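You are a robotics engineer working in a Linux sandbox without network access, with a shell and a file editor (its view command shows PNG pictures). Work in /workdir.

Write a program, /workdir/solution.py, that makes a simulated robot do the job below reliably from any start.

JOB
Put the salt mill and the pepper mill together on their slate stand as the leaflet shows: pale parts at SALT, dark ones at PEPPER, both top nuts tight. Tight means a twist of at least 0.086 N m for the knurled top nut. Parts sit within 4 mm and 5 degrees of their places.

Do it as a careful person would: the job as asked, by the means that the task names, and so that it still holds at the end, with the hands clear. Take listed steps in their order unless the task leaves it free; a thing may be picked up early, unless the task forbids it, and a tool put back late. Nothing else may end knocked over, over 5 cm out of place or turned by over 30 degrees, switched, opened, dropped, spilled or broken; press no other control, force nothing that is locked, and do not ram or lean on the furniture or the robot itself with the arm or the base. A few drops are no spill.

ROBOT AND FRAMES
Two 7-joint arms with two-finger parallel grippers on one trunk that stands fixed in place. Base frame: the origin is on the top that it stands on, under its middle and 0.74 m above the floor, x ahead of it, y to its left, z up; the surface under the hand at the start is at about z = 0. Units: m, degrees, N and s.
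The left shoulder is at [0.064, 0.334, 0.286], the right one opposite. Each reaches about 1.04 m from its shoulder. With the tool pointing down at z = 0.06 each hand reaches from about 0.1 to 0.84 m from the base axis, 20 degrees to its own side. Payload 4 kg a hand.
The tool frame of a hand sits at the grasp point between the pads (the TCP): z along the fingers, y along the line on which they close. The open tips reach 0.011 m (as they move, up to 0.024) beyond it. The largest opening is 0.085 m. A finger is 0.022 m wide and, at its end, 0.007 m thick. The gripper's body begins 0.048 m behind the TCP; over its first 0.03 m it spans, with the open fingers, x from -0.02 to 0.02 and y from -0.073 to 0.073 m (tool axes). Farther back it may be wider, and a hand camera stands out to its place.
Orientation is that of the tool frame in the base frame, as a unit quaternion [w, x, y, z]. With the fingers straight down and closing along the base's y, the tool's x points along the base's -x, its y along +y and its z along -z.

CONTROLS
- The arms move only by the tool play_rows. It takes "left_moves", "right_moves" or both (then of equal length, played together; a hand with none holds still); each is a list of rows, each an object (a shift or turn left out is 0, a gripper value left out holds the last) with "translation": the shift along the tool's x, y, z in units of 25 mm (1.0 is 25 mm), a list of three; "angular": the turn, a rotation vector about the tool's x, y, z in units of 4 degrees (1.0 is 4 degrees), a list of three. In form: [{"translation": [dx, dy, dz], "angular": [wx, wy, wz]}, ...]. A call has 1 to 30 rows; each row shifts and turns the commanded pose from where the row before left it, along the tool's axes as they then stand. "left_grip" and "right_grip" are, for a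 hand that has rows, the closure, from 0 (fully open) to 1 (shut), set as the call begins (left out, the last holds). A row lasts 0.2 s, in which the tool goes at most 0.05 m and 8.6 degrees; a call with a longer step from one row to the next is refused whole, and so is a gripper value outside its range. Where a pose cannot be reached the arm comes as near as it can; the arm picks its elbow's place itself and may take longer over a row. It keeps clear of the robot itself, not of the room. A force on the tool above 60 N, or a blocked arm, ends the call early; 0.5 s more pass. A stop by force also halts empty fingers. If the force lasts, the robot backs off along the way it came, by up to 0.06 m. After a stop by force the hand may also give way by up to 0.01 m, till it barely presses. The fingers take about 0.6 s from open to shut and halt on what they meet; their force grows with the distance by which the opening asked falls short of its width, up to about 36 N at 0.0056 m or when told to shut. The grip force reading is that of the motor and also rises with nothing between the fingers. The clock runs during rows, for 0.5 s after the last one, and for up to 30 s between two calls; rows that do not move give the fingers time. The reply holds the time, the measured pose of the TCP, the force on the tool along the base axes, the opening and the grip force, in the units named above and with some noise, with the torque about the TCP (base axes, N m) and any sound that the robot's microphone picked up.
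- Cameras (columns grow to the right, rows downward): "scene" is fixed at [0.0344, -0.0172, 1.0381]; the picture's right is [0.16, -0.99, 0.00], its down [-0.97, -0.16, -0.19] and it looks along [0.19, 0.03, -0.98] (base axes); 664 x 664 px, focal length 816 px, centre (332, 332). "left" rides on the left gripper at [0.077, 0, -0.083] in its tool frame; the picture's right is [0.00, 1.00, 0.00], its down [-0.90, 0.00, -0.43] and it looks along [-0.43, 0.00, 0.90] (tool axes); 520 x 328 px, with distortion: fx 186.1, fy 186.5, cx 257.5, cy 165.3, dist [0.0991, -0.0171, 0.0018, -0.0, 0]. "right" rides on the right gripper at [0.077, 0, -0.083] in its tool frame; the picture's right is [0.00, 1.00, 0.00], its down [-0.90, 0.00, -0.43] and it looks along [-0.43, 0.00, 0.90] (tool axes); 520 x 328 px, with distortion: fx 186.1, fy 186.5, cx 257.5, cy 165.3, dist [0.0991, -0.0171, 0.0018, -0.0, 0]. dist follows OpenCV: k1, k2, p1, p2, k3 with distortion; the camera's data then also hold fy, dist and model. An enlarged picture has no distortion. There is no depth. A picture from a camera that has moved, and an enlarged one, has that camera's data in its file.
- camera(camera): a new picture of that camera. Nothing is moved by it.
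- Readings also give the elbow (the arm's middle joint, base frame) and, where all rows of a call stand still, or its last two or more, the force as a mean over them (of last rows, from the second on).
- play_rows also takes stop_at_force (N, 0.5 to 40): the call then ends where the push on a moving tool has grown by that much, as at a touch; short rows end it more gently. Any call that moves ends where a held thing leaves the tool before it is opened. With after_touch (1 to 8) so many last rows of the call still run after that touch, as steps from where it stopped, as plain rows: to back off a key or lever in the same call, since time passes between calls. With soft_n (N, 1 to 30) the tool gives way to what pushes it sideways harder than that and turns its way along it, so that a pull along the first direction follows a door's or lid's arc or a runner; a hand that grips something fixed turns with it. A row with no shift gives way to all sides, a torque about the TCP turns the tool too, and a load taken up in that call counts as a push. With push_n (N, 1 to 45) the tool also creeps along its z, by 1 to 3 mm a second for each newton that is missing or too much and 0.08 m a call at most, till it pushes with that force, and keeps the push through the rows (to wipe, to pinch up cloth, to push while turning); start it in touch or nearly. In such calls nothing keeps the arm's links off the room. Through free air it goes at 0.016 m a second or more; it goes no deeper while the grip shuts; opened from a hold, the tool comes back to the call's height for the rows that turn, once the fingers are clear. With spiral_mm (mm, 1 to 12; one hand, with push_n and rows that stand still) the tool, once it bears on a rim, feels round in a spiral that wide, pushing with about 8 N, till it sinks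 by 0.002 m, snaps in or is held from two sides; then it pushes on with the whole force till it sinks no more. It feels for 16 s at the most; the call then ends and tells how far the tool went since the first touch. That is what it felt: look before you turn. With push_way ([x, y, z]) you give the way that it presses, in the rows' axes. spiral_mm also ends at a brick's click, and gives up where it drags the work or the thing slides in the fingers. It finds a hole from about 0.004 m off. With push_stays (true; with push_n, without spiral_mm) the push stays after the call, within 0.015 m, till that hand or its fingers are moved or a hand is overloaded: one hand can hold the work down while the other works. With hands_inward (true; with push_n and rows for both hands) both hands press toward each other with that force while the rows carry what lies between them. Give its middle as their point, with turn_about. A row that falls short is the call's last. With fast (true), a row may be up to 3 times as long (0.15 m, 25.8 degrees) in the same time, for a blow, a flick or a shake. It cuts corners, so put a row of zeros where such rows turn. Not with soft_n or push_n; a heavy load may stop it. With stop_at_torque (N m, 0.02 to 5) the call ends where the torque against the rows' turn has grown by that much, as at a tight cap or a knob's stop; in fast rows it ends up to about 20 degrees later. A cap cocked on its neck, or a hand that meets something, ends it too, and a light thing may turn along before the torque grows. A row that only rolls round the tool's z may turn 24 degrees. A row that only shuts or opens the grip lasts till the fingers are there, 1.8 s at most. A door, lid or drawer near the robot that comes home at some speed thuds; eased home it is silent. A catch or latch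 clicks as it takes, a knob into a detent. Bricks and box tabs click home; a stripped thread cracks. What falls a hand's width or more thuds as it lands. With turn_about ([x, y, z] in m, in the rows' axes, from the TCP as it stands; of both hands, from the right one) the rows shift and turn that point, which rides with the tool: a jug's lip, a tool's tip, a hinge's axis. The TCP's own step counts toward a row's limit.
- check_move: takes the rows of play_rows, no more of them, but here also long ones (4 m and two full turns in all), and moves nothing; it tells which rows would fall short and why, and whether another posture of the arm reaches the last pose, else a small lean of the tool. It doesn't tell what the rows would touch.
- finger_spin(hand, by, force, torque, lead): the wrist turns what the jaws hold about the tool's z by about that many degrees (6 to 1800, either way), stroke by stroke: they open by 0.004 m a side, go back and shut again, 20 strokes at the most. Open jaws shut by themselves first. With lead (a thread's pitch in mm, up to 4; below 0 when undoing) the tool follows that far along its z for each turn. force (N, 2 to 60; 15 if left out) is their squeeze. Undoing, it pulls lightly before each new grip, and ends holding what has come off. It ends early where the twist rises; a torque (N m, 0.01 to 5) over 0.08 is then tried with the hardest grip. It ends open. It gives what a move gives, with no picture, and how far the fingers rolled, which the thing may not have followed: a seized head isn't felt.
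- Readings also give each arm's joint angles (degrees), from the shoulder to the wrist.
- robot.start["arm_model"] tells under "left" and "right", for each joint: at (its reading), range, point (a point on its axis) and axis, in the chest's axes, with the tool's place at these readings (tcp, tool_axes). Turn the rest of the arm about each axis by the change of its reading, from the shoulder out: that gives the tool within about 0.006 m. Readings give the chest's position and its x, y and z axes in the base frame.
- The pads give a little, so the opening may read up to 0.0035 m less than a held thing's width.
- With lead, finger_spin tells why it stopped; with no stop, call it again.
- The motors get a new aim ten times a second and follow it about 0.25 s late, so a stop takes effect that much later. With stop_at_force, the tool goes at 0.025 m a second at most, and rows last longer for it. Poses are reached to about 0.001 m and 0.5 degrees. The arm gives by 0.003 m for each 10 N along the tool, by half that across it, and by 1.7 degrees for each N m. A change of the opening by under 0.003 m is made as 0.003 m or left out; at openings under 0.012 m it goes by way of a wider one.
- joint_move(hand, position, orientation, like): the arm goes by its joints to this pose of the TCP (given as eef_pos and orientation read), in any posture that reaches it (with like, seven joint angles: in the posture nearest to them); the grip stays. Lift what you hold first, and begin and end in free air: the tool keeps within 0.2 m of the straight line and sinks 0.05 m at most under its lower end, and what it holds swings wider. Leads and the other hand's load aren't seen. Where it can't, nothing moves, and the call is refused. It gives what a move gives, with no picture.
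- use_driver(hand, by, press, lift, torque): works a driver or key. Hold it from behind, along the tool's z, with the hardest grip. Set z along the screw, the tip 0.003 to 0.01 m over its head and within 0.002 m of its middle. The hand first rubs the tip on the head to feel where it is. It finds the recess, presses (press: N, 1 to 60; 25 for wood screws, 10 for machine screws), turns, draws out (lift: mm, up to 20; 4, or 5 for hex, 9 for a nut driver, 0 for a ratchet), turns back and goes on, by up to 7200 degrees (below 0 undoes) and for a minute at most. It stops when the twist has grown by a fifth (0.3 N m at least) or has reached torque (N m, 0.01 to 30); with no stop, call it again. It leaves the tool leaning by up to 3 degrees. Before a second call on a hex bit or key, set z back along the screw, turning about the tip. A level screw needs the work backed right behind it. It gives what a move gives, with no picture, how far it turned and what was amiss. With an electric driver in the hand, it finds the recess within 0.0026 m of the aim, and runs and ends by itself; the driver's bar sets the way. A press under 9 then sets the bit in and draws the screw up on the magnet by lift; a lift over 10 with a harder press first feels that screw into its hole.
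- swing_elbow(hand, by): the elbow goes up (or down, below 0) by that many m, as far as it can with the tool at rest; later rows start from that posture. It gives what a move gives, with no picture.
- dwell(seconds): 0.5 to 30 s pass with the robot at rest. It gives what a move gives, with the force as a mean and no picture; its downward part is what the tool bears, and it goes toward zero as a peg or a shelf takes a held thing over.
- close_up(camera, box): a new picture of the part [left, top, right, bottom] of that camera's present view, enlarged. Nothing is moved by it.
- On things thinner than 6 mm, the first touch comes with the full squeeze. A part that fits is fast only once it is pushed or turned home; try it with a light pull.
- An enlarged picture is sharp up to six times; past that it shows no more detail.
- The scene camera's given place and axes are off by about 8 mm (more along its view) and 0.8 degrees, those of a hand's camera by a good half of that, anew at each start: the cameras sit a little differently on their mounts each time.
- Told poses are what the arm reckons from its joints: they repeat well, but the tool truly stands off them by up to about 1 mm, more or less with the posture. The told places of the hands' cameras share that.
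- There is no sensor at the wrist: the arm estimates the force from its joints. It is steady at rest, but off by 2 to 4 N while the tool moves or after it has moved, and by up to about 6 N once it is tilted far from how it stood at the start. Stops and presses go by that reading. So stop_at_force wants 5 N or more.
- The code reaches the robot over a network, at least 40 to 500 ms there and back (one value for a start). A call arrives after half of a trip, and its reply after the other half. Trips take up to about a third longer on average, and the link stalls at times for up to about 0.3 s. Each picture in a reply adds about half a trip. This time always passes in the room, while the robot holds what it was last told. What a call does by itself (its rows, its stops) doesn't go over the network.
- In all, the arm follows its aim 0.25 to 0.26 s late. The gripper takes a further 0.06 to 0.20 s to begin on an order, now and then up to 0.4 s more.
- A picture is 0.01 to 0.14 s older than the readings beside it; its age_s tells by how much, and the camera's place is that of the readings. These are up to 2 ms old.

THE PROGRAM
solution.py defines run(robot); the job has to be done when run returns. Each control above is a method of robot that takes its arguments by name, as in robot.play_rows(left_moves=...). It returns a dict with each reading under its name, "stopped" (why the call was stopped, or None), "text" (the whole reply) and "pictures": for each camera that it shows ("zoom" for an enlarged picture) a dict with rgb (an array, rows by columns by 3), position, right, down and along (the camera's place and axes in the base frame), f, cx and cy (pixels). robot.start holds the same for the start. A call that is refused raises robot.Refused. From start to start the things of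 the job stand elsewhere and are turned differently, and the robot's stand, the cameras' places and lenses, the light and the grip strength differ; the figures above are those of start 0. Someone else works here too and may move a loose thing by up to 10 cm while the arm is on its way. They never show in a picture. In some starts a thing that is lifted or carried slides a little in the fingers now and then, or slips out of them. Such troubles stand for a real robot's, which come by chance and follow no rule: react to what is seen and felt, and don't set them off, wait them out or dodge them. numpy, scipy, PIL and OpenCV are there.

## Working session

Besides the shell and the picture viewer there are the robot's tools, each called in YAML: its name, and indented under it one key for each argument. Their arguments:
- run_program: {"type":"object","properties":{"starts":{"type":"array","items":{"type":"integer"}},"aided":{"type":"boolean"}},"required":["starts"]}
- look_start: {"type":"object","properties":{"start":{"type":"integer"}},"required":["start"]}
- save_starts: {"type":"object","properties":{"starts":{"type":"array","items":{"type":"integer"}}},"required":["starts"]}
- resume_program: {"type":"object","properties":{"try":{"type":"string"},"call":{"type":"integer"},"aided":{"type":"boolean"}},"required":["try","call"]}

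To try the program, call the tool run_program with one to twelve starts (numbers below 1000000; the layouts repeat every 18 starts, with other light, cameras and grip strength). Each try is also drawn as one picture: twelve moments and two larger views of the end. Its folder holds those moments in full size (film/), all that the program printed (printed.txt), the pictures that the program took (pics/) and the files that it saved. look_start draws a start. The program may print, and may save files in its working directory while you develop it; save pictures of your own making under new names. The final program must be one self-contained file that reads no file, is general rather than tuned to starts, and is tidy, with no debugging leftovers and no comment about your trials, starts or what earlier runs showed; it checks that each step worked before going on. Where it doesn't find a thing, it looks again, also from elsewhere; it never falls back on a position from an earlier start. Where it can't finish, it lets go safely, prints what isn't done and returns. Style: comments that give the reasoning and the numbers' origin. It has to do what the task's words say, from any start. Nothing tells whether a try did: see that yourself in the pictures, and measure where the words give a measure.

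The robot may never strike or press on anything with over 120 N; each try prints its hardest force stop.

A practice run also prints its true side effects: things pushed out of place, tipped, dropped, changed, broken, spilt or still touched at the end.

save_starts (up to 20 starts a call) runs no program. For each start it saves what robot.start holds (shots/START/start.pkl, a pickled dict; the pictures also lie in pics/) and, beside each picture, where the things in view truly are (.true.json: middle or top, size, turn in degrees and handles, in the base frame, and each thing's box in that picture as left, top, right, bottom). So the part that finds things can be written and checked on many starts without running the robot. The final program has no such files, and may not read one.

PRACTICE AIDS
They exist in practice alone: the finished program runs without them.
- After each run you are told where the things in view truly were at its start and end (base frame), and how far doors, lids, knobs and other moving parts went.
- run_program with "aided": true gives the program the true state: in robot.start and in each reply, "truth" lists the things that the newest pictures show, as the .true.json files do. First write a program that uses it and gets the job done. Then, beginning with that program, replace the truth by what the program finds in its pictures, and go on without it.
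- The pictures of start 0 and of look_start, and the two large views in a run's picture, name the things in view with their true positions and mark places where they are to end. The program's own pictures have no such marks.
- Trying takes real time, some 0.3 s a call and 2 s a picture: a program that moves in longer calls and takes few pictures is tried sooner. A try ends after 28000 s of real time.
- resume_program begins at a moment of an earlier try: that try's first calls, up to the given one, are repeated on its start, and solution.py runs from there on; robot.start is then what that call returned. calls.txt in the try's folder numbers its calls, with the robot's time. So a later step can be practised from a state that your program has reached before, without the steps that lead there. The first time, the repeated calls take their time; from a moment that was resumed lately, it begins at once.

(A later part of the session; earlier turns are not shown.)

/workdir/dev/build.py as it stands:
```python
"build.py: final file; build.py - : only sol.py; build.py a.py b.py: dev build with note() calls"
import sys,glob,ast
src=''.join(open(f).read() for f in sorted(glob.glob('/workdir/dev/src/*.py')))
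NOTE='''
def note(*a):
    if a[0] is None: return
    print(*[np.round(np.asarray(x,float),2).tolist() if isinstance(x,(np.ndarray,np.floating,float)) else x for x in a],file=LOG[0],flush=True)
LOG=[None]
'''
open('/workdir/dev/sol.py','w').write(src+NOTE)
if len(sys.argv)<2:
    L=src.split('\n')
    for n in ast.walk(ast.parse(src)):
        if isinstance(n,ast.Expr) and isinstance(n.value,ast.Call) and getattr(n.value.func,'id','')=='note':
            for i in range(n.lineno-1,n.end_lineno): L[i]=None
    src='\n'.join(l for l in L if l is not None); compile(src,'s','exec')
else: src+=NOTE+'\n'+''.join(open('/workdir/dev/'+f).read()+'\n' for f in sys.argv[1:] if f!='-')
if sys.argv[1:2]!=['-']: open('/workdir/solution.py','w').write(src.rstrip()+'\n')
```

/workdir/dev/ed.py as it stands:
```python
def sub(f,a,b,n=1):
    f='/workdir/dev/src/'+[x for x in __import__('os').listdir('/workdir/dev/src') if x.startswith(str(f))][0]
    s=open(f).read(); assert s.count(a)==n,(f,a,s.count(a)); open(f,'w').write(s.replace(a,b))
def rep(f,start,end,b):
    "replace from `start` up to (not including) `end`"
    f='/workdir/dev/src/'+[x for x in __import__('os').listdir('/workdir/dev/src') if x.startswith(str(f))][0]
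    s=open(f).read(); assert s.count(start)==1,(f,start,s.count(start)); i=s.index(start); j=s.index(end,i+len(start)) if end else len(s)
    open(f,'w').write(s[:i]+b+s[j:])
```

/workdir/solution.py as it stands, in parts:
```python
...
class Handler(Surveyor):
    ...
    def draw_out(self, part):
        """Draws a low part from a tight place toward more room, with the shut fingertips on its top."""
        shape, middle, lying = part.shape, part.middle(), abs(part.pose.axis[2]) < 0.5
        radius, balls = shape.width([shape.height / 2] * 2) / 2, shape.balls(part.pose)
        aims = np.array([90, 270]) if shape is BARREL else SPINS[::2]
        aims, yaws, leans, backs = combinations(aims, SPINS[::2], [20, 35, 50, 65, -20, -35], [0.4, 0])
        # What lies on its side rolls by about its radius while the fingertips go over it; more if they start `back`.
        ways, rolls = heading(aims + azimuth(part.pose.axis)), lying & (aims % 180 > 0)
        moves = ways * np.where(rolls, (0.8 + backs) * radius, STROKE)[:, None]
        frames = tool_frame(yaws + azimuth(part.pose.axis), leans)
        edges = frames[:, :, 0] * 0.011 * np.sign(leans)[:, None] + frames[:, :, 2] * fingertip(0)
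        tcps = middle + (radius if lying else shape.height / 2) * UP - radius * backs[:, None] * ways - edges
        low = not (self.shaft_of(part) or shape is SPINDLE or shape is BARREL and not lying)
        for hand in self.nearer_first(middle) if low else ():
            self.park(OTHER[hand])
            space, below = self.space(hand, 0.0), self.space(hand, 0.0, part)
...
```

View /workdir/runs/029_start8/film.png

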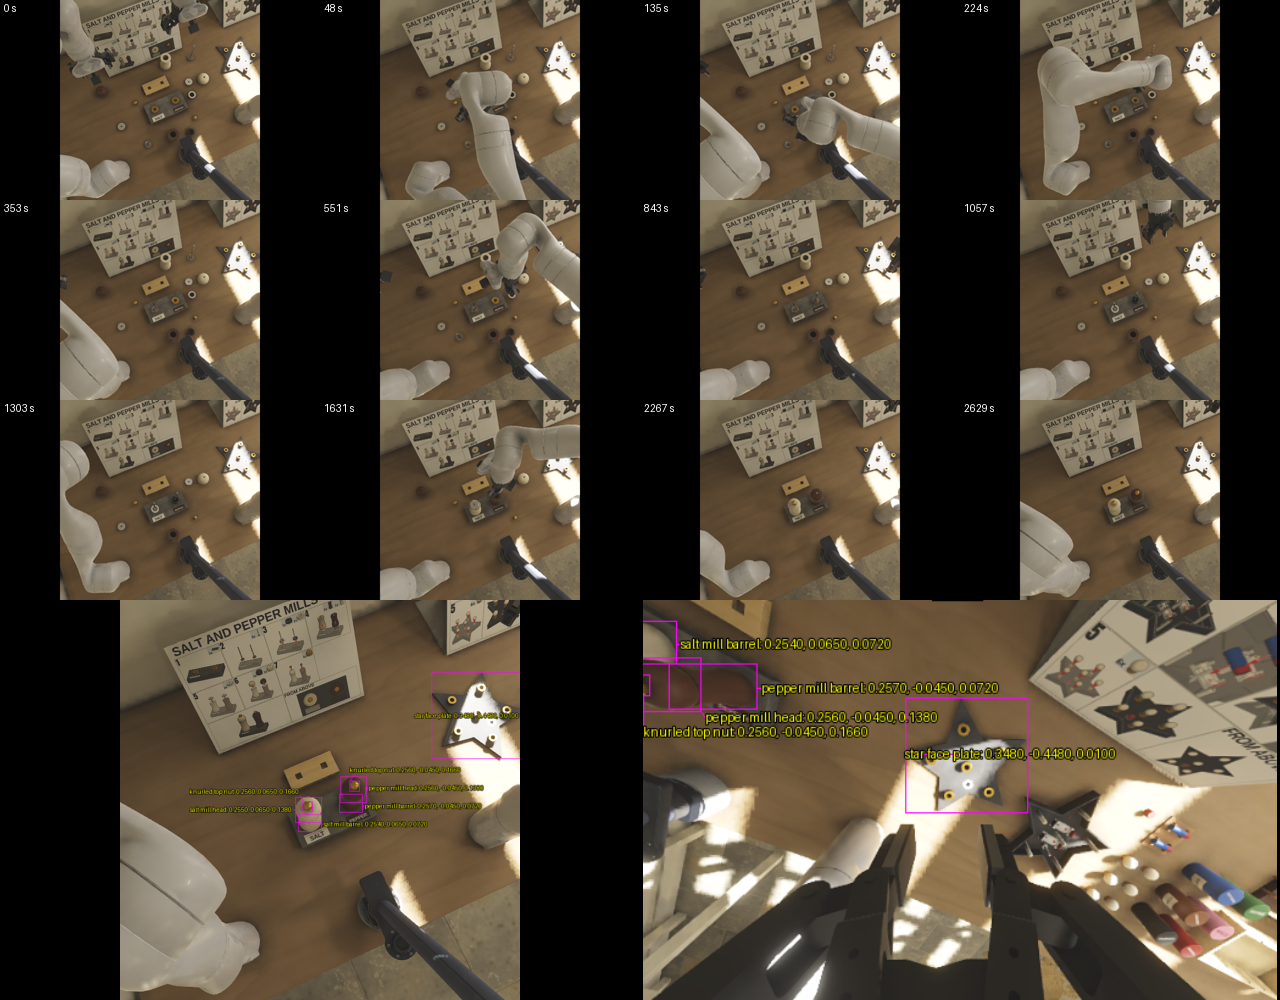

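```bash
cd /workdir/dev; cp -r src /tmp/src_backup_3; python3 - <<'E'
from ed import *
sub('85',"""        # What lies on its side rolls by about its radius while the fingertips go over it; more if they start `back`.
""","""        # What lies on its side rolls by about its radius as the fingertips go over it, and further where they start
        # behind its top; `backs` is that lead, as a share of the radius.
""")
E
python3 build.py; awk 'length>120{print FILENAME": "FNR}' ../solution.py; grep -n -i -E "note|debug|trial|start [0-9]|run [0-9]|__import__|open\(" ../solution.py; wc -l ../solution.py; sed -n 40,420p ../solution.py
```

```text
818:    # First by trial over the whole span, which stray edges cannot trap, in ever smaller spans.
830:        trials = np.vstack([0 * x, random.uniform(-span, span, (tries, len(x)))])
831:        columns = np.clip(np.rint(trials @ slope.T).astype(int) + reach, 0, 2 * reach)
834:        scores -= 0.02 * np.square(x + trials).mean(1)
835:        x, span = x + trials[np.argmax(scores)], span * 0.4
968:        # Trial poses lie `step` apart, so an edge counts from nearly that far. What clutter alone gives is taken off.
2124 ../solution.py

def turn(vector):
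    return Rotation.from_rotvec(vector).as_matrix()


def turn_between(start, end):
    """Rotation vector, in the base frame, that takes one frame to the other."""
    return Rotation.from_matrix(end @ np.swapaxes(start, -1, -2)).as_rotvec()


def angle_between(a, b):
    return np.degrees(np.arccos(np.clip(np.sum(unit(a) * unit(b), -1), -1, 1)))


def wrap(angle, period=360.0):
    return (angle + period / 2) % period - period / 2


def heading(yaw):
    yaw = np.radians(yaw)
    return np.stack([np.cos(yaw), np.sin(yaw), np.zeros_like(yaw)], -1)


def azimuth(v):
    return np.degrees(np.arctan2(v[..., 1], v[..., 0]))


def combinations(*values):
    """Arrays that together list every combination of the values."""
    return [array.ravel() for array in np.meshgrid(*values)]


def frame_about(axis):
    """A frame whose z is the given axis and whose y is level."""
    axis = unit(axis)
    y = heading(azimuth(axis) + 90)
    return np.column_stack([np.cross(y, axis), y, axis])


def tool_frame(yaw, lean=0.0):
    """Fingers down and closing level; the camera's side faces `yaw` and the wrist leans that way by `lean`."""
    yaw, lean = np.broadcast_arrays(np.asarray(yaw, float), np.radians(lean))
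    side, cos, sin = heading(yaw), np.cos(lean)[..., None], np.sin(lean)[..., None]
    x, z = cos * side - sin * UP, -cos * UP - sin * side
    return np.stack([x, np.cross(z, x), z], -1)


def about_axis(axis, angle):
    """Rotation matrices about one unit axis for an array of angles in radians."""
    k = np.cross(np.eye(3), axis)
    angle = np.asarray(angle)[..., None, None]
    return np.eye(3) + np.sin(angle) * k + (1 - np.cos(angle)) * (k @ k)


class Pose:
    """Where a thing is: the origin of its own frame (the middle of its underside) and that frame."""

    def __init__(self, origin, frame=np.eye(3)):
        self.origin, self.frame = np.array(origin, float), frame
        self.axis = frame[:, 2]

    def place(self, points):
        return self.origin + points @ self.frame.T

    def local(self, points):
        return (points - self.origin) @ self.frame

    def at(self, height):
        return self.origin + height * self.axis

    def moved(self, shift=np.zeros(3), twist=np.zeros(3), pivot=0.0):
        """Shifted, and turned about the point of its axis at the height `pivot`."""
        frame = turn(twist) @ self.frame
        return Pose(self.at(pivot) + shift - pivot * frame[:, 2], frame)

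    def carrying(self, other):
        return Pose(self.place(other.origin), self.frame @ other.frame)

    def seeing(self, other):
        return Pose(self.local(other.origin), self.frame.T @ other.frame)

    def inverse(self):
        return self.seeing(Pose(np.zeros(3)))

    def raised(self, height):
        return Pose(self.origin + height * UP, self.frame)

    def spun(self, angle):
        """Turned about its own axis."""
        return Pose(self.origin, self.frame @ turn(np.radians(angle) * UP))


def steps(start, goal, step):
    """Poses along the straight way to the goal, at most `step` and 6 degrees apart."""
    shift, twist = goal.origin - start.origin, turn_between(start.frame, goal.frame)
    count = int(max(1, np.ceil(length(shift) / step), np.ceil(np.degrees(length(twist)) / 6)))
    return [start.moved(shift * i / count, twist * i / count) for i in range(1, count + 1)]


def polyline(corners, step):
    return [pose for start, goal in zip(corners, corners[1:]) for pose in steps(start, goal, step)]


def stacked(poses):
    return np.array([pose.origin for pose in poses]), np.array([pose.frame for pose in poses])


# ---------------------------------------------------------------- the arms

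MARGIN = 12                 # joint_move may pick another posture than the one asked for if that is nearer to a limit
SPARE = np.array([1, 1, 1, 0.25, 1, 1, 1])      # the elbow has few degrees to spare, so a quarter of any margin will do


class Arm:
    """Kinematics of one arm, from the model that the robot gives at the start. Works on batches."""

    def __init__(self, start, hand):
        model, chest = start["arm_model"][hand], np.array(start["chest axes"]).T
        self.low, self.high = np.array(model["range"]).T
        self.zero = np.array(model["at"])
        self.points = np.array(model["point"]) @ chest.T + start["chest position"]
        self.axes = unit(np.array(model["axis"]) @ chest.T)
        self.tcp = chest @ model["tcp"] + start["chest position"]
        self.frame = Rotation.from_matrix(chest @ np.array(model["tool_axes"]).T).as_matrix()
        # At zero readings the arm stands straight up, with its axes along z and y by turns.
        self.tcp, self.frame, self.points, self.axes = (a[0] for a in self.forward(np.zeros(7)))
        self.zero = np.zeros(7)
        self.signs = np.sign(self.axes[np.arange(7), [2, 1, 2, 1, 2, 1, 2]])
        self.shoulder = np.append(self.points[0, :2], self.points[1, 2])
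        self.upper, self.fore, self.last = np.diff(np.append(self.points[1::2, 2], self.tcp[2]))

    def forward(self, q):
        """TCP, tool frame, and a point and the direction of each joint's axis."""
        q = np.radians(np.atleast_2d(q) - self.zero)
        frame, shift = np.tile(np.eye(3), (len(q), 1, 1)), np.zeros((len(q), 3))
        points, axes = [], []
        for i in range(7):
            points.append(frame @ self.points[i] + shift)
            axes.append(frame @ self.axes[i])
            frame = frame @ about_axis(self.axes[i], q[:, i])
            shift = points[-1] - frame @ self.points[i]
        return frame @ self.tcp + shift, frame @ self.frame, np.stack(points, 1), np.stack(axes, 1)

    def track(self, q, tcp, frame, steps=3):
        """The nearest joint angles that bring the tool to the pose, and by how much they miss it."""
        q = np.array(np.atleast_2d(q), float)
        for step in range(steps + 1):
            at, held, points, axes = self.forward(q)
            error = np.concatenate([tcp - at, 0.3 * turn_between(held, frame)], 1)
            if step == steps:
                return q, length(error)
            jacobian = np.concatenate([np.cross(axes, at[:, None] - points), 0.3 * axes], 2)
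            normal = np.swapaxes(jacobian, 1, 2) @ jacobian + 1e-5 * np.eye(6)
            change = np.degrees(jacobian @ np.linalg.solve(normal, error[..., None]))[..., 0]
            q += change / np.maximum(1, np.abs(change).max(1, keepdims=True) / 20)

    def inverse(self, tcp, frame, swivels):
        """The postures for each pose and elbow swivel (0: elbow up), with the index of their pose.

        The wrist is always bent the same way, since straightening it to bend it the other way takes much room.
        """
        index, swivel, flip = (
            a.ravel() for a in np.meshgrid(np.arange(len(tcp)), np.radians(swivels), [1, -1], indexing="ij"))
        tcp, frame = tcp[index], frame[index]
        reach = tcp - self.last * frame[:, :, 2] - self.shoulder
        span, along = length(reach), unit(reach)
        cos = np.clip((self.upper ** 2 + span ** 2 - self.fore ** 2) / (2 * self.upper * span), -1, 1)[:, None]
        top = unit(UP - along * along[:, 2:])
        out = top * np.cos(swivel)[:, None] + np.cross(along, top) * np.sin(swivel)[:, None]
        upper = cos * along + np.sqrt(1 - cos ** 2) * out
        fore = unit(reach - self.upper * upper)
        hinge = np.cross(out, along)
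        shoulder, elbow = (np.stack([np.cross(hinge, z), hinge, z], -1) for z in (upper, fore))
        wrist = np.swapaxes(elbow, 1, 2) @ frame @ self.frame.T

        def zyz(m, flip):
            return [np.arctan2(flip * m[:, 1, 2], flip * m[:, 0, 2]), flip * np.arccos(np.clip(m[:, 2, 2], -1, 1)),
                    np.arctan2(flip * m[:, 2, 1], -flip * m[:, 2, 0])]

        bend = np.radians(angle_between(upper, fore))
        q = np.degrees(np.stack(zyz(shoulder, flip) + [bend] + zyz(wrist, self.signs[5]), 1)) * self.signs
        keep = self.slack(q) > 0
        if not keep.any():
            return q[keep], index[keep]
        q, miss = self.track(q[keep], tcp[keep], frame[keep])
        good = (miss < 0.001) & (self.slack(q) > 0)
        return q[good], index[keep][good]

    def usual(self, q):
        """Whether the elbow is up and the hand not behind the trunk, as joint_move wants it.

        Nor may the shoulder's two swivel joints add up to half a turn: the only way back would lead round behind.
        """
        tcp, _, points, _ = self.forward(q)
        elbow, along = points[:, 3] - self.shoulder, unit(points[:, 5] - self.shoulder)
        return ((np.sum(elbow * (UP - along * along[:, 2:]), 1) > 0) & (tcp[:, 0] > -0.15)
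                & (np.abs(q[:, [0, 2]] @ self.signs[[0, 2]]) < 165))

    def slack(self, q):
        """Degrees left to the nearest joint limit."""
        return (np.minimum(q - self.low, self.high - q) / SPARE).min(-1)


# ---------------------------------------------------------------- free space

FULL_OPENING = 0.085


def fingertip(opening):
    """How far the tips reach past the TCP: they swing on 57 mm links, from 11 mm open to 24 mm shut."""
    return np.sqrt(0.0572 ** 2 - (opening / 2 - 0.0055) ** 2) - 0.033


def hand_balls(opening):
    """The hand as rows of (x, y, z, radius) in the tool frame, as the other hand's camera measures it."""
    tip, pad = fingertip(opening), opening / 2
    share = opening / FULL_OPENING
    knuckle, crank = np.array([pad + 0.021, tip - 0.053]), np.array([0.052 + 0.008 * share, -0.067 - 0.024 * share])
    half = [(x, pad + y, tip - z, 0) for x in (-0.011, 0, 0.011) for y in (0, 0.007) for z in (0, 0.012, 0.025)]
    half += [(x, pad + 0.007, tip - z, 0.007) for x in (-0.004, 0.004) for z in (0.013, 0.024, 0.035)]
    half += [(x, *(knuckle + s * (crank - knuckle)), 0.011) for x in (-0.009, 0.009) for s in (0, 0.33, 0.67, 1)]
    half += [(0, 0.011, -0.068, 0.021), (0, 0.026, -0.085, 0.022)]                  # palm
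    half += [(-0.044, 0.009, z, 0.016) for z in (-0.099, -0.117)]                   # block opposite the camera
    half += [(0.082, 0.005, -0.103, 0.021), (0.062, 0.024, -0.158, 0.029)]          # camera, wrist module
    middle = [(0, 0, z, 0.04) for z in (-0.125, -0.16, -0.195, -0.23, -0.265)]      # body and wrist
    middle += [(0.05, 0, -0.12, 0.012), (0.062, 0, -0.158, 0.029)]
    return np.array(half + [(x, -y, z, r) for x, y, z, r in half] + middle, float)


def link_balls(points):
    """Centres and radii of balls that cover upper arm and forearm, with 8 mm for the arm model's error."""
    shoulder, elbow, wrist = points[:, 1:2], points[:, 3:4], points[:, 5:6]
    share = np.linspace(0, 1, 7)[1:, None]
    centres = np.concatenate([shoulder + share * (elbow - shoulder), elbow + share * (wrist - elbow)], 1)
    return centres, np.array([62, 56, 56, 56, 62, 72, 62, 54, 50, 50, 54, 62]) / 1000


class Solid:
    """An obstacle: a box (three half sizes) or a cylinder (radius, half height), grown by `skin`."""

    def __init__(self, centre, half=(0, 0), frame=np.eye(3), skin=0.0):
        self.centre, self.half, self.frame, self.skin = np.array(centre, float), np.array(half), frame, skin

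    @classmethod
    def rod(cls, start, end, radius):
        start, end = np.asarray(start, float), np.asarray(end, float)
        return cls((start + end) / 2, (0, length(end - start) / 2), frame_about(end - start), radius)

    def distance(self, points):
        x, y, z = np.abs(self.frame.T @ (points - self.centre).reshape(-1, 3).T)
        over = np.array([x, y, z] if len(self.half) == 3 else [np.sqrt(x * x + y * y), z]) - self.half[:, None]
        outside = np.sqrt(np.square(np.maximum(over, 0)).sum(0))
        return (outside + np.minimum(over.max(0), 0) - self.skin).reshape(points.shape[:-1])

    def corners(self):
        square = len(self.half) == 3
        around = heading(np.arange(45, 405, 90.0)) * 2 ** 0.5 if square else heading(np.arange(0, 360, 30.0))
        return self.centre + (np.vstack([around - UP, around + UP]) * self.half[[0, -2, -1]]) @ self.frame.T


# The trunk as the cameras show it: a drum, a bracket across it, and a mast that leans back.
TRUNK = [Solid((0, 0, 0.028), (0.05, 0.028)), Solid((0, 0, 0.07), (0.036, 0.03)),
         Solid((-0.018, 0, 0.1), (0.091, 0.027, 0.012)), Solid.rod((0, 0, 0.11), (-0.23, 0, 1.1), 0.025)]


def column(arm):
    return [Solid.rod(arm.shoulder * [1, 1, 0], arm.shoulder, 0.05), Solid(arm.shoulder, skin=0.065)]


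def gap(solids, centres, radii):
    """For each set of balls, the smallest distance to any of the solids."""
    smallest = np.full(len(centres), np.inf)
    low, high = centres.min((0, 1), initial=9), centres.max((0, 1), initial=-9)
    for solid in solids:
        apart = length(np.clip(solid.centre, low, high) - solid.centre) - length(solid.half) - solid.skin
        if apart < 0.12:
            smallest = np.minimum(smallest, (solid.distance(centres) - radii).min(1))
    return smallest


class Space:
    """Tells how much room one arm has among the solids, with its fingers at one opening and a load in them."""

    def __init__(self, arm, solids, opening, load=()):
        self.arm, self.solids = arm, solids
        self.balls = np.vstack([hand_balls(opening), np.reshape(load, (-1, 4))])
        self.column = column(arm)

    def placed(self, tcp, frame):
        return tcp[:, None] + self.balls[:, :3] @ np.swapaxes(frame, 1, 2)

    def hand_room(self, tcp, frame, close=False):
        """Room round the hand alone. For `close` work the table does not count as long as it is not touched."""
        centres, radii = self.placed(tcp, frame), self.balls[:, 3]
        height = (centres[..., 2] - radii).min(1, initial=1)
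        return np.minimum(gap(self.solids + self.column, centres, radii), height + close * (height > 0.0005))

    def way_room(self, tcps, frames, drop, below):
        """Room for the hand at the poses and, in the space `below`, on the way `drop` down; 0 if too little."""
        room = self.hand_room(tcps, frames)
        room[room < 0.008] = 0
        for depth in np.arange(drop, 0, -0.012):
            left = room > 0.004
            room[left] = np.minimum(room[left], below.hand_room(tcps[left] - depth * UP, frames[left], close=True))
        return room * (room > 0.004)

    def link_room(self, q):
        """Room round the links, and between the hand and its own upper arm."""
        tcp, frame, points, _ = self.arm.forward(q)
        centres, radii = link_balls(points)
        room = np.minimum(gap(self.solids, centres, radii), (centres[..., 2] - radii).min(1))
        big = self.balls[:, 3] > 0.015
        hand = self.placed(tcp, frame)[:, big, None]
        own = (length(hand - centres[:, None, :4]) - radii[:4] - self.balls[big, 3, None]).min((1, 2))
        return np.minimum(np.minimum(room, own), gap(self.column, centres[:, -2:], radii[-2:]))

    def room(self, q):
        tcp, frame, _, _ = self.arm.forward(q)
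        return np.minimum(self.hand_room(tcp, frame), self.link_room(q))

    def follow(self, q, tcps, frames):
        """Postures along a straight move. The robot's rows take the least joint motion, as `track` does."""
        postures, fine = [], np.ones(len(q), bool)
        for tcp, frame in zip(tcps, frames):
            before = q
            q, miss = self.arm.track(q, tcp, frame, 2)
            fine &= (miss < 0.001) & (self.arm.slack(q) > 6) & (np.abs(q - before).max(1) < 25)
            fine &= self.link_room(q) > 0.004
            postures.append(q)
        return np.array(postures), fine

    def route(self, start, goal, ceiling, attempts):
        """Joint waypoints from start to goal (two random trees, then shortcuts), or None."""
        ends = self.room(np.array([start, goal]))

        def free(a, b):
            q = a + np.linspace(0, 1, int(np.abs(b - a).max() / 1.5) + 2)[:, None] * (b - a)
            away = np.abs(q[:, None] - [start, goal]).max(2)
            if self.arm.forward(q)[0][:, 2].max() > ceiling or not (self.arm.usual(q) | (away.min(1) < 30)).all():
                return False
            # 2 cm of room on the way, tapering to what the two ends have.
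            return (self.room(q) >= np.minimum(0.02, (ends - 0.002 + 0.0006 * away).min(1))).all()

        if free(start, goal):
            return [goal]
        random = np.random.default_rng(0)
        trees = [([start], [None]), ([goal], [None])]
        for attempt in range(attempts):
            aim = start + random.random() * (goal - start) + random.normal(0, 8 + attempt / 12, 7)
            aim = np.clip(aim, self.arm.low + MARGIN * SPARE, self.arm.high - MARGIN * SPARE)
            joined = 0
            for nodes, parents in trees[::1 if attempt % 2 else -1]:
                near = int(np.argmin(length(np.array(nodes) - aim)))
                if not joined:
                    aim = nodes[near] + (aim - nodes[near]) * min(1, 45 / length(aim - nodes[near]))
                if not free(nodes[near], aim):
                    break
                nodes.append(aim)
                parents.append(near)
                joined += 1
            if joined == 2:
                halves = []
                for nodes, parents in trees:
                    chain, at = [], len(nodes) - 1
                    while at is not None:
                        chain.append(nodes[at])
                        at = parents[at]
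                    halves.append(chain)
                path, short = halves[0][::-1] + halves[1][1:], []
                while len(path) > 1:
                    path = path[next(i for i in range(len(path) - 1, 0, -1) if i == 1 or free(path[0], path[i])):]
                    short.append(path[0])
                return short
        return None


# ---------------------------------------------------------------- the robot's controls

class Body:
    """The robot's calls in terms of poses in the base frame."""
```

```bash
cd /workdir/dev; cat src/40_body.py src/50_shapes.py
```

```text
# ---------------------------------------------------------------- the robot's controls

class Body:
    """The robot's calls in terms of poses in the base frame."""

    def __init__(self, robot):
        self.robot, self.now = robot, robot.start
        self.arms = {hand: Arm(robot.start, hand) for hand in HANDS}
        # Rows go on from the commanded pose, which the robot does not tell, so it is kept here.
        self.aim = {hand: self.pose(hand) for hand in HANDS}

    def pose(self, hand):
        w, x, y, z = self.now[hand + "_orientation"]
        return Pose(self.now[hand + "_eef_pos"], Rotation.from_quat([x, y, z, w]).as_matrix())

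    def joints(self, hand):
        return np.array(self.now[hand + "_joint angles"])

    def opening(self, hand):
        return self.now[hand + "_opening"]

    def force(self, hand):
        return np.array(self.now[hand + "_contact_force"])

    def call(self, hand, control, aim=None, /, **arguments):
        """One moving call; returns why it stopped early, or None."""
        try:
            self.now = getattr(self.robot, control)(**arguments)
        except self.robot.Refused as why:
            raise Trouble(f"{control} was refused: {why}")
        self.aim[hand] = self.pose(hand) if aim is None or self.now["stopped"] else aim
        return self.now["stopped"]

    @staticmethod
    def insist(stop):
        """For moves through free air, which nothing should have stopped."""
        if stop:
            raise Trouble(stop)

    def play(self, hand, rows, aim=None, closure=None, **options):
        if closure is not None:
            options[hand + "_grip"] = float(np.clip(closure, 0, 1))
        return self.call(hand, "play_rows", aim, **{hand + "_moves": rows}, **options)

    def glide(self, hand, poses, rest=0, **options):
        """One row to each of the poses, then `rest` rows that stand still."""
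        poses, rows = [self.aim[hand]] + list(poses), []
        for before, after in zip(poses, poses[1:]):
            step = before.seeing(after)
            rows.append({"translation": (step.origin / 0.025).tolist(),
                         "angular": (Rotation.from_matrix(step.frame).as_rotvec(degrees=True) / 4).tolist()})
        rows += [{}] * rest
        for first in range(0, len(rows), 30):
            stop = self.play(hand, rows[first:first + 30], poses[min(first + 30, len(poses) - 1)], **options)
            if stop:
                return stop
        return None

    def line(self, hand, goal, step=0.02, **options):
        return self.glide(hand, steps(self.aim[hand], goal, step), **options)

    def hop(self, hand, q, goal):
        x, y, z, w = Rotation.from_matrix(goal.frame).as_quat().tolist()
        return self.call(hand, "joint_move", goal, hand=hand, position=goal.origin.tolist(), orientation=[w, x, y, z],
                         like=q.tolist())

    def grip(self, hand, opening):
        return self.play(hand, [{}], self.aim[hand], closure=1 - opening / FULL_OPENING)

    def solids(self, hand):
        """Where that arm and its hand are now."""
        tool, opening = self.pose(hand), self.opening(hand)
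        centres, radii = link_balls(self.arms[hand].forward(self.joints(hand))[2])
        pads = [Solid(tool.place([0, side * (opening / 2 + 0.0035), fingertip(opening) - 0.019]),
                      (0.011, 0.0035, 0.019), tool.frame) for side in (1, -1)]
        links = [Solid(centre, skin=radius) for centre, radius in zip(centres[0], radii)]
        gripper = [Solid(tool.place(ball[:3]), skin=ball[3]) for ball in hand_balls(opening) if ball[3] > 0.01]
        return column(self.arms[hand]) + pads + links + gripper


# ---------------------------------------------------------------- what the things look like

class Turned:
    """A round part, given by its section: (radius, height) in mm, up the outside and back down the inside."""

    def __init__(self, name, section, bulk, grips, seat, tilt=180):
        self.name = name
        self.section = np.array(section) / 1000
        self.bulk = np.array(bulk) / 1000           # (radius, bottom, top) of cylinders that cover the part
        self.grips = np.array(grips) / 1000         # bands to hold it by: (from, to, lowest height for the pads)
        self.seat = seat / 1000                     # height of its underside over the table in the finished mill
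        self.tilt = tilt                            # the largest tilt at which it needs to be looked for
        self.radius, self.height = self.section.max(0)
        self.extent = max(self.radius, self.height / 2)
        sides = unit(np.roll(self.section, -1, 0) - self.section)
        self.normals = sides[:, ::-1] * [1, -1]
        self.sharp = np.sum(sides * np.roll(sides, 1, 0), 1) < 0.6
        self.filled = np.zeros((700, 700), np.uint8)                                 # 0.25 mm cells
        cv2.fillPoly(self.filled, [np.round(self.section * 4000).astype(np.int32) + [0, 8]], 1)
        self.filled = cv2.erode(self.filled, np.ones((3, 3), np.uint8))

    def width(self, grip):
        outside = self.section[1:np.argmax(self.section[:, 1]) + 1]
        return 2 * np.interp(np.linspace(grip[0], grip[1], 9), outside[:, 1], outside[:, 0]).max()

    def lowest(self, pose):
        """Height of the part's lowest point. The spindle's foot, which is not in its section, counts as 17 mm wide."""
        return pose.origin[2] + (np.vstack([self.section, (0.0085, 0)]) @ [-length(pose.axis[:2]), pose.axis[2]]).min()

    def resting(self, tilt, yaw=0.0):
        """The pose in which it lies on the table with its middle over the origin and its top toward `yaw`."""
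        frame = turn(np.radians(yaw) * UP) @ turn([0, np.radians(tilt), 0])
        pose = Pose(-self.height / 2 * frame[:, 2], frame)
        return pose.raised(-self.lowest(pose))

    def solids(self, pose):
        return [Solid(pose.at((low + high) / 2), (radius, (high - low) / 2), pose.frame)
                for radius, low, high in self.bulk]

    def balls(self, pose):
        """The part as rows of (x, y, z, radius)."""
        rows = []
        for radius, low, high in self.bulk:
            inset = min(radius, high - low) / 2
            heights = np.linspace(low + inset, high - inset, int((high - low) / max(radius, 0.008)) + 1)
            rows += [(*pose.at(height), radius) for height in heights]
        return np.array(rows)

    def unhidden(self, points, eye):
        reaches = np.geomspace(0.0008, self.height + 2 * self.radius, 36)[:, None, None]
        on_ray = points + reaches * unit(eye - points)
        column = np.minimum(length(on_ray[..., :2]) * 4000 + 0.5, 699).astype(int)
        return ~self.filled[np.clip(on_ray[..., 2] * 4000 + 8.5, 0, 699).astype(int), column].any(0)

    def contour(self, eye, spacing):
        """Points and directions of the edges seen from `eye`, all in the part's own frame."""
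        away, facing = max(length(eye[:2]), 1e-6), np.arctan2(eye[1], eye[0])
        points, tangents = [], []
        for i, (radius, height) in enumerate(self.section):
            count = max(10, int(2 * np.pi * radius / spacing))
            angle = (np.arange(count) + 0.5) * 2 * np.pi / count
            front = [n[0] * (away * np.cos(angle) - radius) + n[1] * (eye[2] - height) > 0
                     for n in self.normals[[i - 1, i]]]
            angle = facing + angle[((front[0] != front[1]) | (front[0] & self.sharp[i])) & (radius > 0)]
            points.append(np.stack([radius * np.cos(angle), radius * np.sin(angle), height + 0 * angle], 1))
            tangents.append(np.stack([-np.sin(angle), np.cos(angle), 0 * angle], 1))
            # The two lines along which the next face turns away from the eye.
            outward, upward = self.normals[i]
            cos = (radius - upward * (eye[2] - height) / outward) / away if abs(outward) > 1e-6 else 1
            if abs(cos) < 1:
                ends = self.section[[i, (i + 1) % len(self.section)]]
                for angle in facing + np.array([1, -1]) * np.arccos(cos):
                    a, b = np.column_stack([ends[:, 0] * np.cos(angle), ends[:, 0] * np.sin(angle), ends[:, 1]])
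                    count = int(round(length(np.cross(b - a, unit(eye - a))) / spacing))
                    points.append(a + (np.arange(count)[:, None] + 0.5) / max(count, 1) * (b - a))
                    tangents.append(np.tile(unit(b - a), (count, 1)))
        points, tangents = np.vstack(points), np.vstack(tangents)
        seen = self.unhidden(points, eye)
        return points[seen], tangents[seen]

    def surface(self, eye):
        """Points on faces that look toward the eye, for reading the part's colour."""
        share, angle = np.array([0.3, 0.7])[:, None, None], heading(np.arange(0, 360, 15.0))
        sides = np.roll(self.section, -1, 0) - self.section
        wide = length(sides) > 0.003
        spots = (self.section + share * sides)[:, wide].reshape(-1, 1, 2)
        normals = np.tile(self.normals[wide], (2, 1))[:, None]
        points, normals = ((a[..., :1] * angle + a[..., 1:] * UP).reshape(-1, 3) for a in (spots, normals))
        return points[(np.sum(normals * unit(eye - points), 1) > 0.55) & self.unhidden(points, eye)]


class Drawn:
    """A slab (half length, half width, height), known by closed lines on it that show from above; all in mm."""

    def __init__(self, name, size, loops):
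        self.name, self.size = name, np.array(size) / 1000
        self.radius, self.height = self.size[1:]
        self.lines = np.concatenate([np.stack([loop, np.roll(loop, -1, 0)], 1) for loop in loops]) / 1000

    def solids(self, pose):
        # 4 mm lower than it is, so that fingers may come as close to its top as to the table.
        return [Solid(pose.at(-0.004), self.size, pose.frame)]

    def contour(self, eye, spacing):
        return along_lines(self.lines, spacing)


def along_lines(lines, spacing):
    counts = np.maximum(1, length(lines[:, 1] - lines[:, 0]) / spacing).astype(int)
    share = np.concatenate([(np.arange(count) + 0.5) / count for count in counts])[:, None]
    start, end = np.repeat(lines, counts, 0).transpose(1, 0, 2)
    return start + share * (end - start), unit(end - start)


def rectangle(x, y, z, half_x, half_y):
    return np.array([(x + a * half_x, y + b * half_y, z) for a, b in ((1, 1), (-1, 1), (-1, -1), (1, -1))])


def circle(x, y, z, radius):
    return np.array([x, y, z]) + radius * heading(np.arange(0, 360, 7.5))


# The sections were measured with the hand cameras, from several sides.
SPINDLE = Turned("spindle", [(0, 7), (16.2, 7), (16.2, 10), (11.2, 10), (11, 14.2), (4.3, 24.3), (2.9, 24.3),
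                             (2.9, 137), (2.2, 137.7), (0, 137.7)],
                 bulk=[(10.3, 0, 7), (16.5, 7, 10), (11.5, 10, 24), (3, 24, 138)],
                 grips=[(92, 128, 90), (57, 93, 55), (30, 66, 28)], seat=28.5, tilt=96)
RING = Turned("grinding ring", [(12.4, 0), (18.5, 0), (18.5, 13.2), (12.4, 13.2)],
              bulk=[(18.5, 0, 14)], grips=[(0.5, 13, -5)], seat=38.5, tilt=90)
BARREL = Turned("barrel", [(20.5, 0), (27.4, 0), (28.6, 7.3), (28, 20.7), (24.4, 34), (23, 48), (22.8, 62), (24.9, 77),
                           (26.3, 89.7), (26, 91), (13.9, 91), (13.9, 25.8), (20.5, 25.8)],
                bulk=[(28.5, 0, 35), (26.3, 35, 91)], grips=[(84, 91, 75), (44, 70, 40), (6, 22, 5)], seat=26)
PLATE = Turned("drive plate", [(5.5, 0), (13, 0), (13, 4), (18.4, 4), (18.4, 11.8), (3.5, 11.8), (3.5, 2.6)],
               bulk=[(18.5, 0, 12)], grips=[(4, 11.8, 4.8)], seat=113)
HEAD = Turned("head", [(21.5, 0), (25, 0), (27.9, 8.6), (28.2, 18.9), (26.1, 28.7), (20, 35.8), (10, 39.2), (3.7, 39.2),
                       (3.7, 10), (7, 7), (21.5, 7)],
              bulk=[(28.2, 0, 30), (25, 30, 39)], grips=[(9, 21, 4)], seat=117.5)
NUT = Turned("top nut", [(4.3, 0), (8.8, 0), (10, 1.3), (10, 11.2), (8, 15.2), (4, 16.7), (0, 17), (0, 12), (3.3, 12),
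                         (3.3, 1)], bulk=[(10, 0, 17)], grips=[(1.3, 11.2, 2.5)], seat=157.5)
PARTS = (SPINDLE, RING, BARREL, PLATE, HEAD, NUT)        # in the leaflet's order
SHADED = (RING, BARREL, HEAD)                            # these come as a pale and a dark one
TIP, SOCKET_RIM = SPINDLE.seat + SPINDLE.height, 0.035
THREAD = 0.0056                                          # how far above its seat the nut rests before it is turned
# The stand's x points from the labels to the sockets.
SOCKETS = np.array([[0.0075, 0.0551, 0], [0.0075, -0.0551, 0]])
LABELS = np.array([[-0.0353, 0.0551, 0.0263], [-0.0353, -0.0551, 0.0263]])
MILLS = ("salt", "pepper")
STAND = Drawn("stand", (50, 100, 26), [loop for y in (55.1, -55.1) for loop in (
    circle(7.5, y, 35, 17.6), rectangle(7.5, y, 35, 7.6, 7.6), rectangle(-35.3, y, 26.3, 11.3, 30.1))])
BLOCK = Drawn("block", (30, 65, 17), [rectangle(0, 0, 17, 30, 65)] + [rectangle(0, y, 17, 7.6, 7.6) for y in (35, -35)])
# Of the leaflet, which leans back by 20 degrees, only the lowest 8 cm show from above. Its origin is on its foot.
LEAFLET = Drawn("leaflet", (0, 210, 265), [np.array([(29, 210, 80), (0, 210, 0), (0, -210, 0), (29, -210, 80),
                                                     (0, -210, 0), (0, 210, 0)])])
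```

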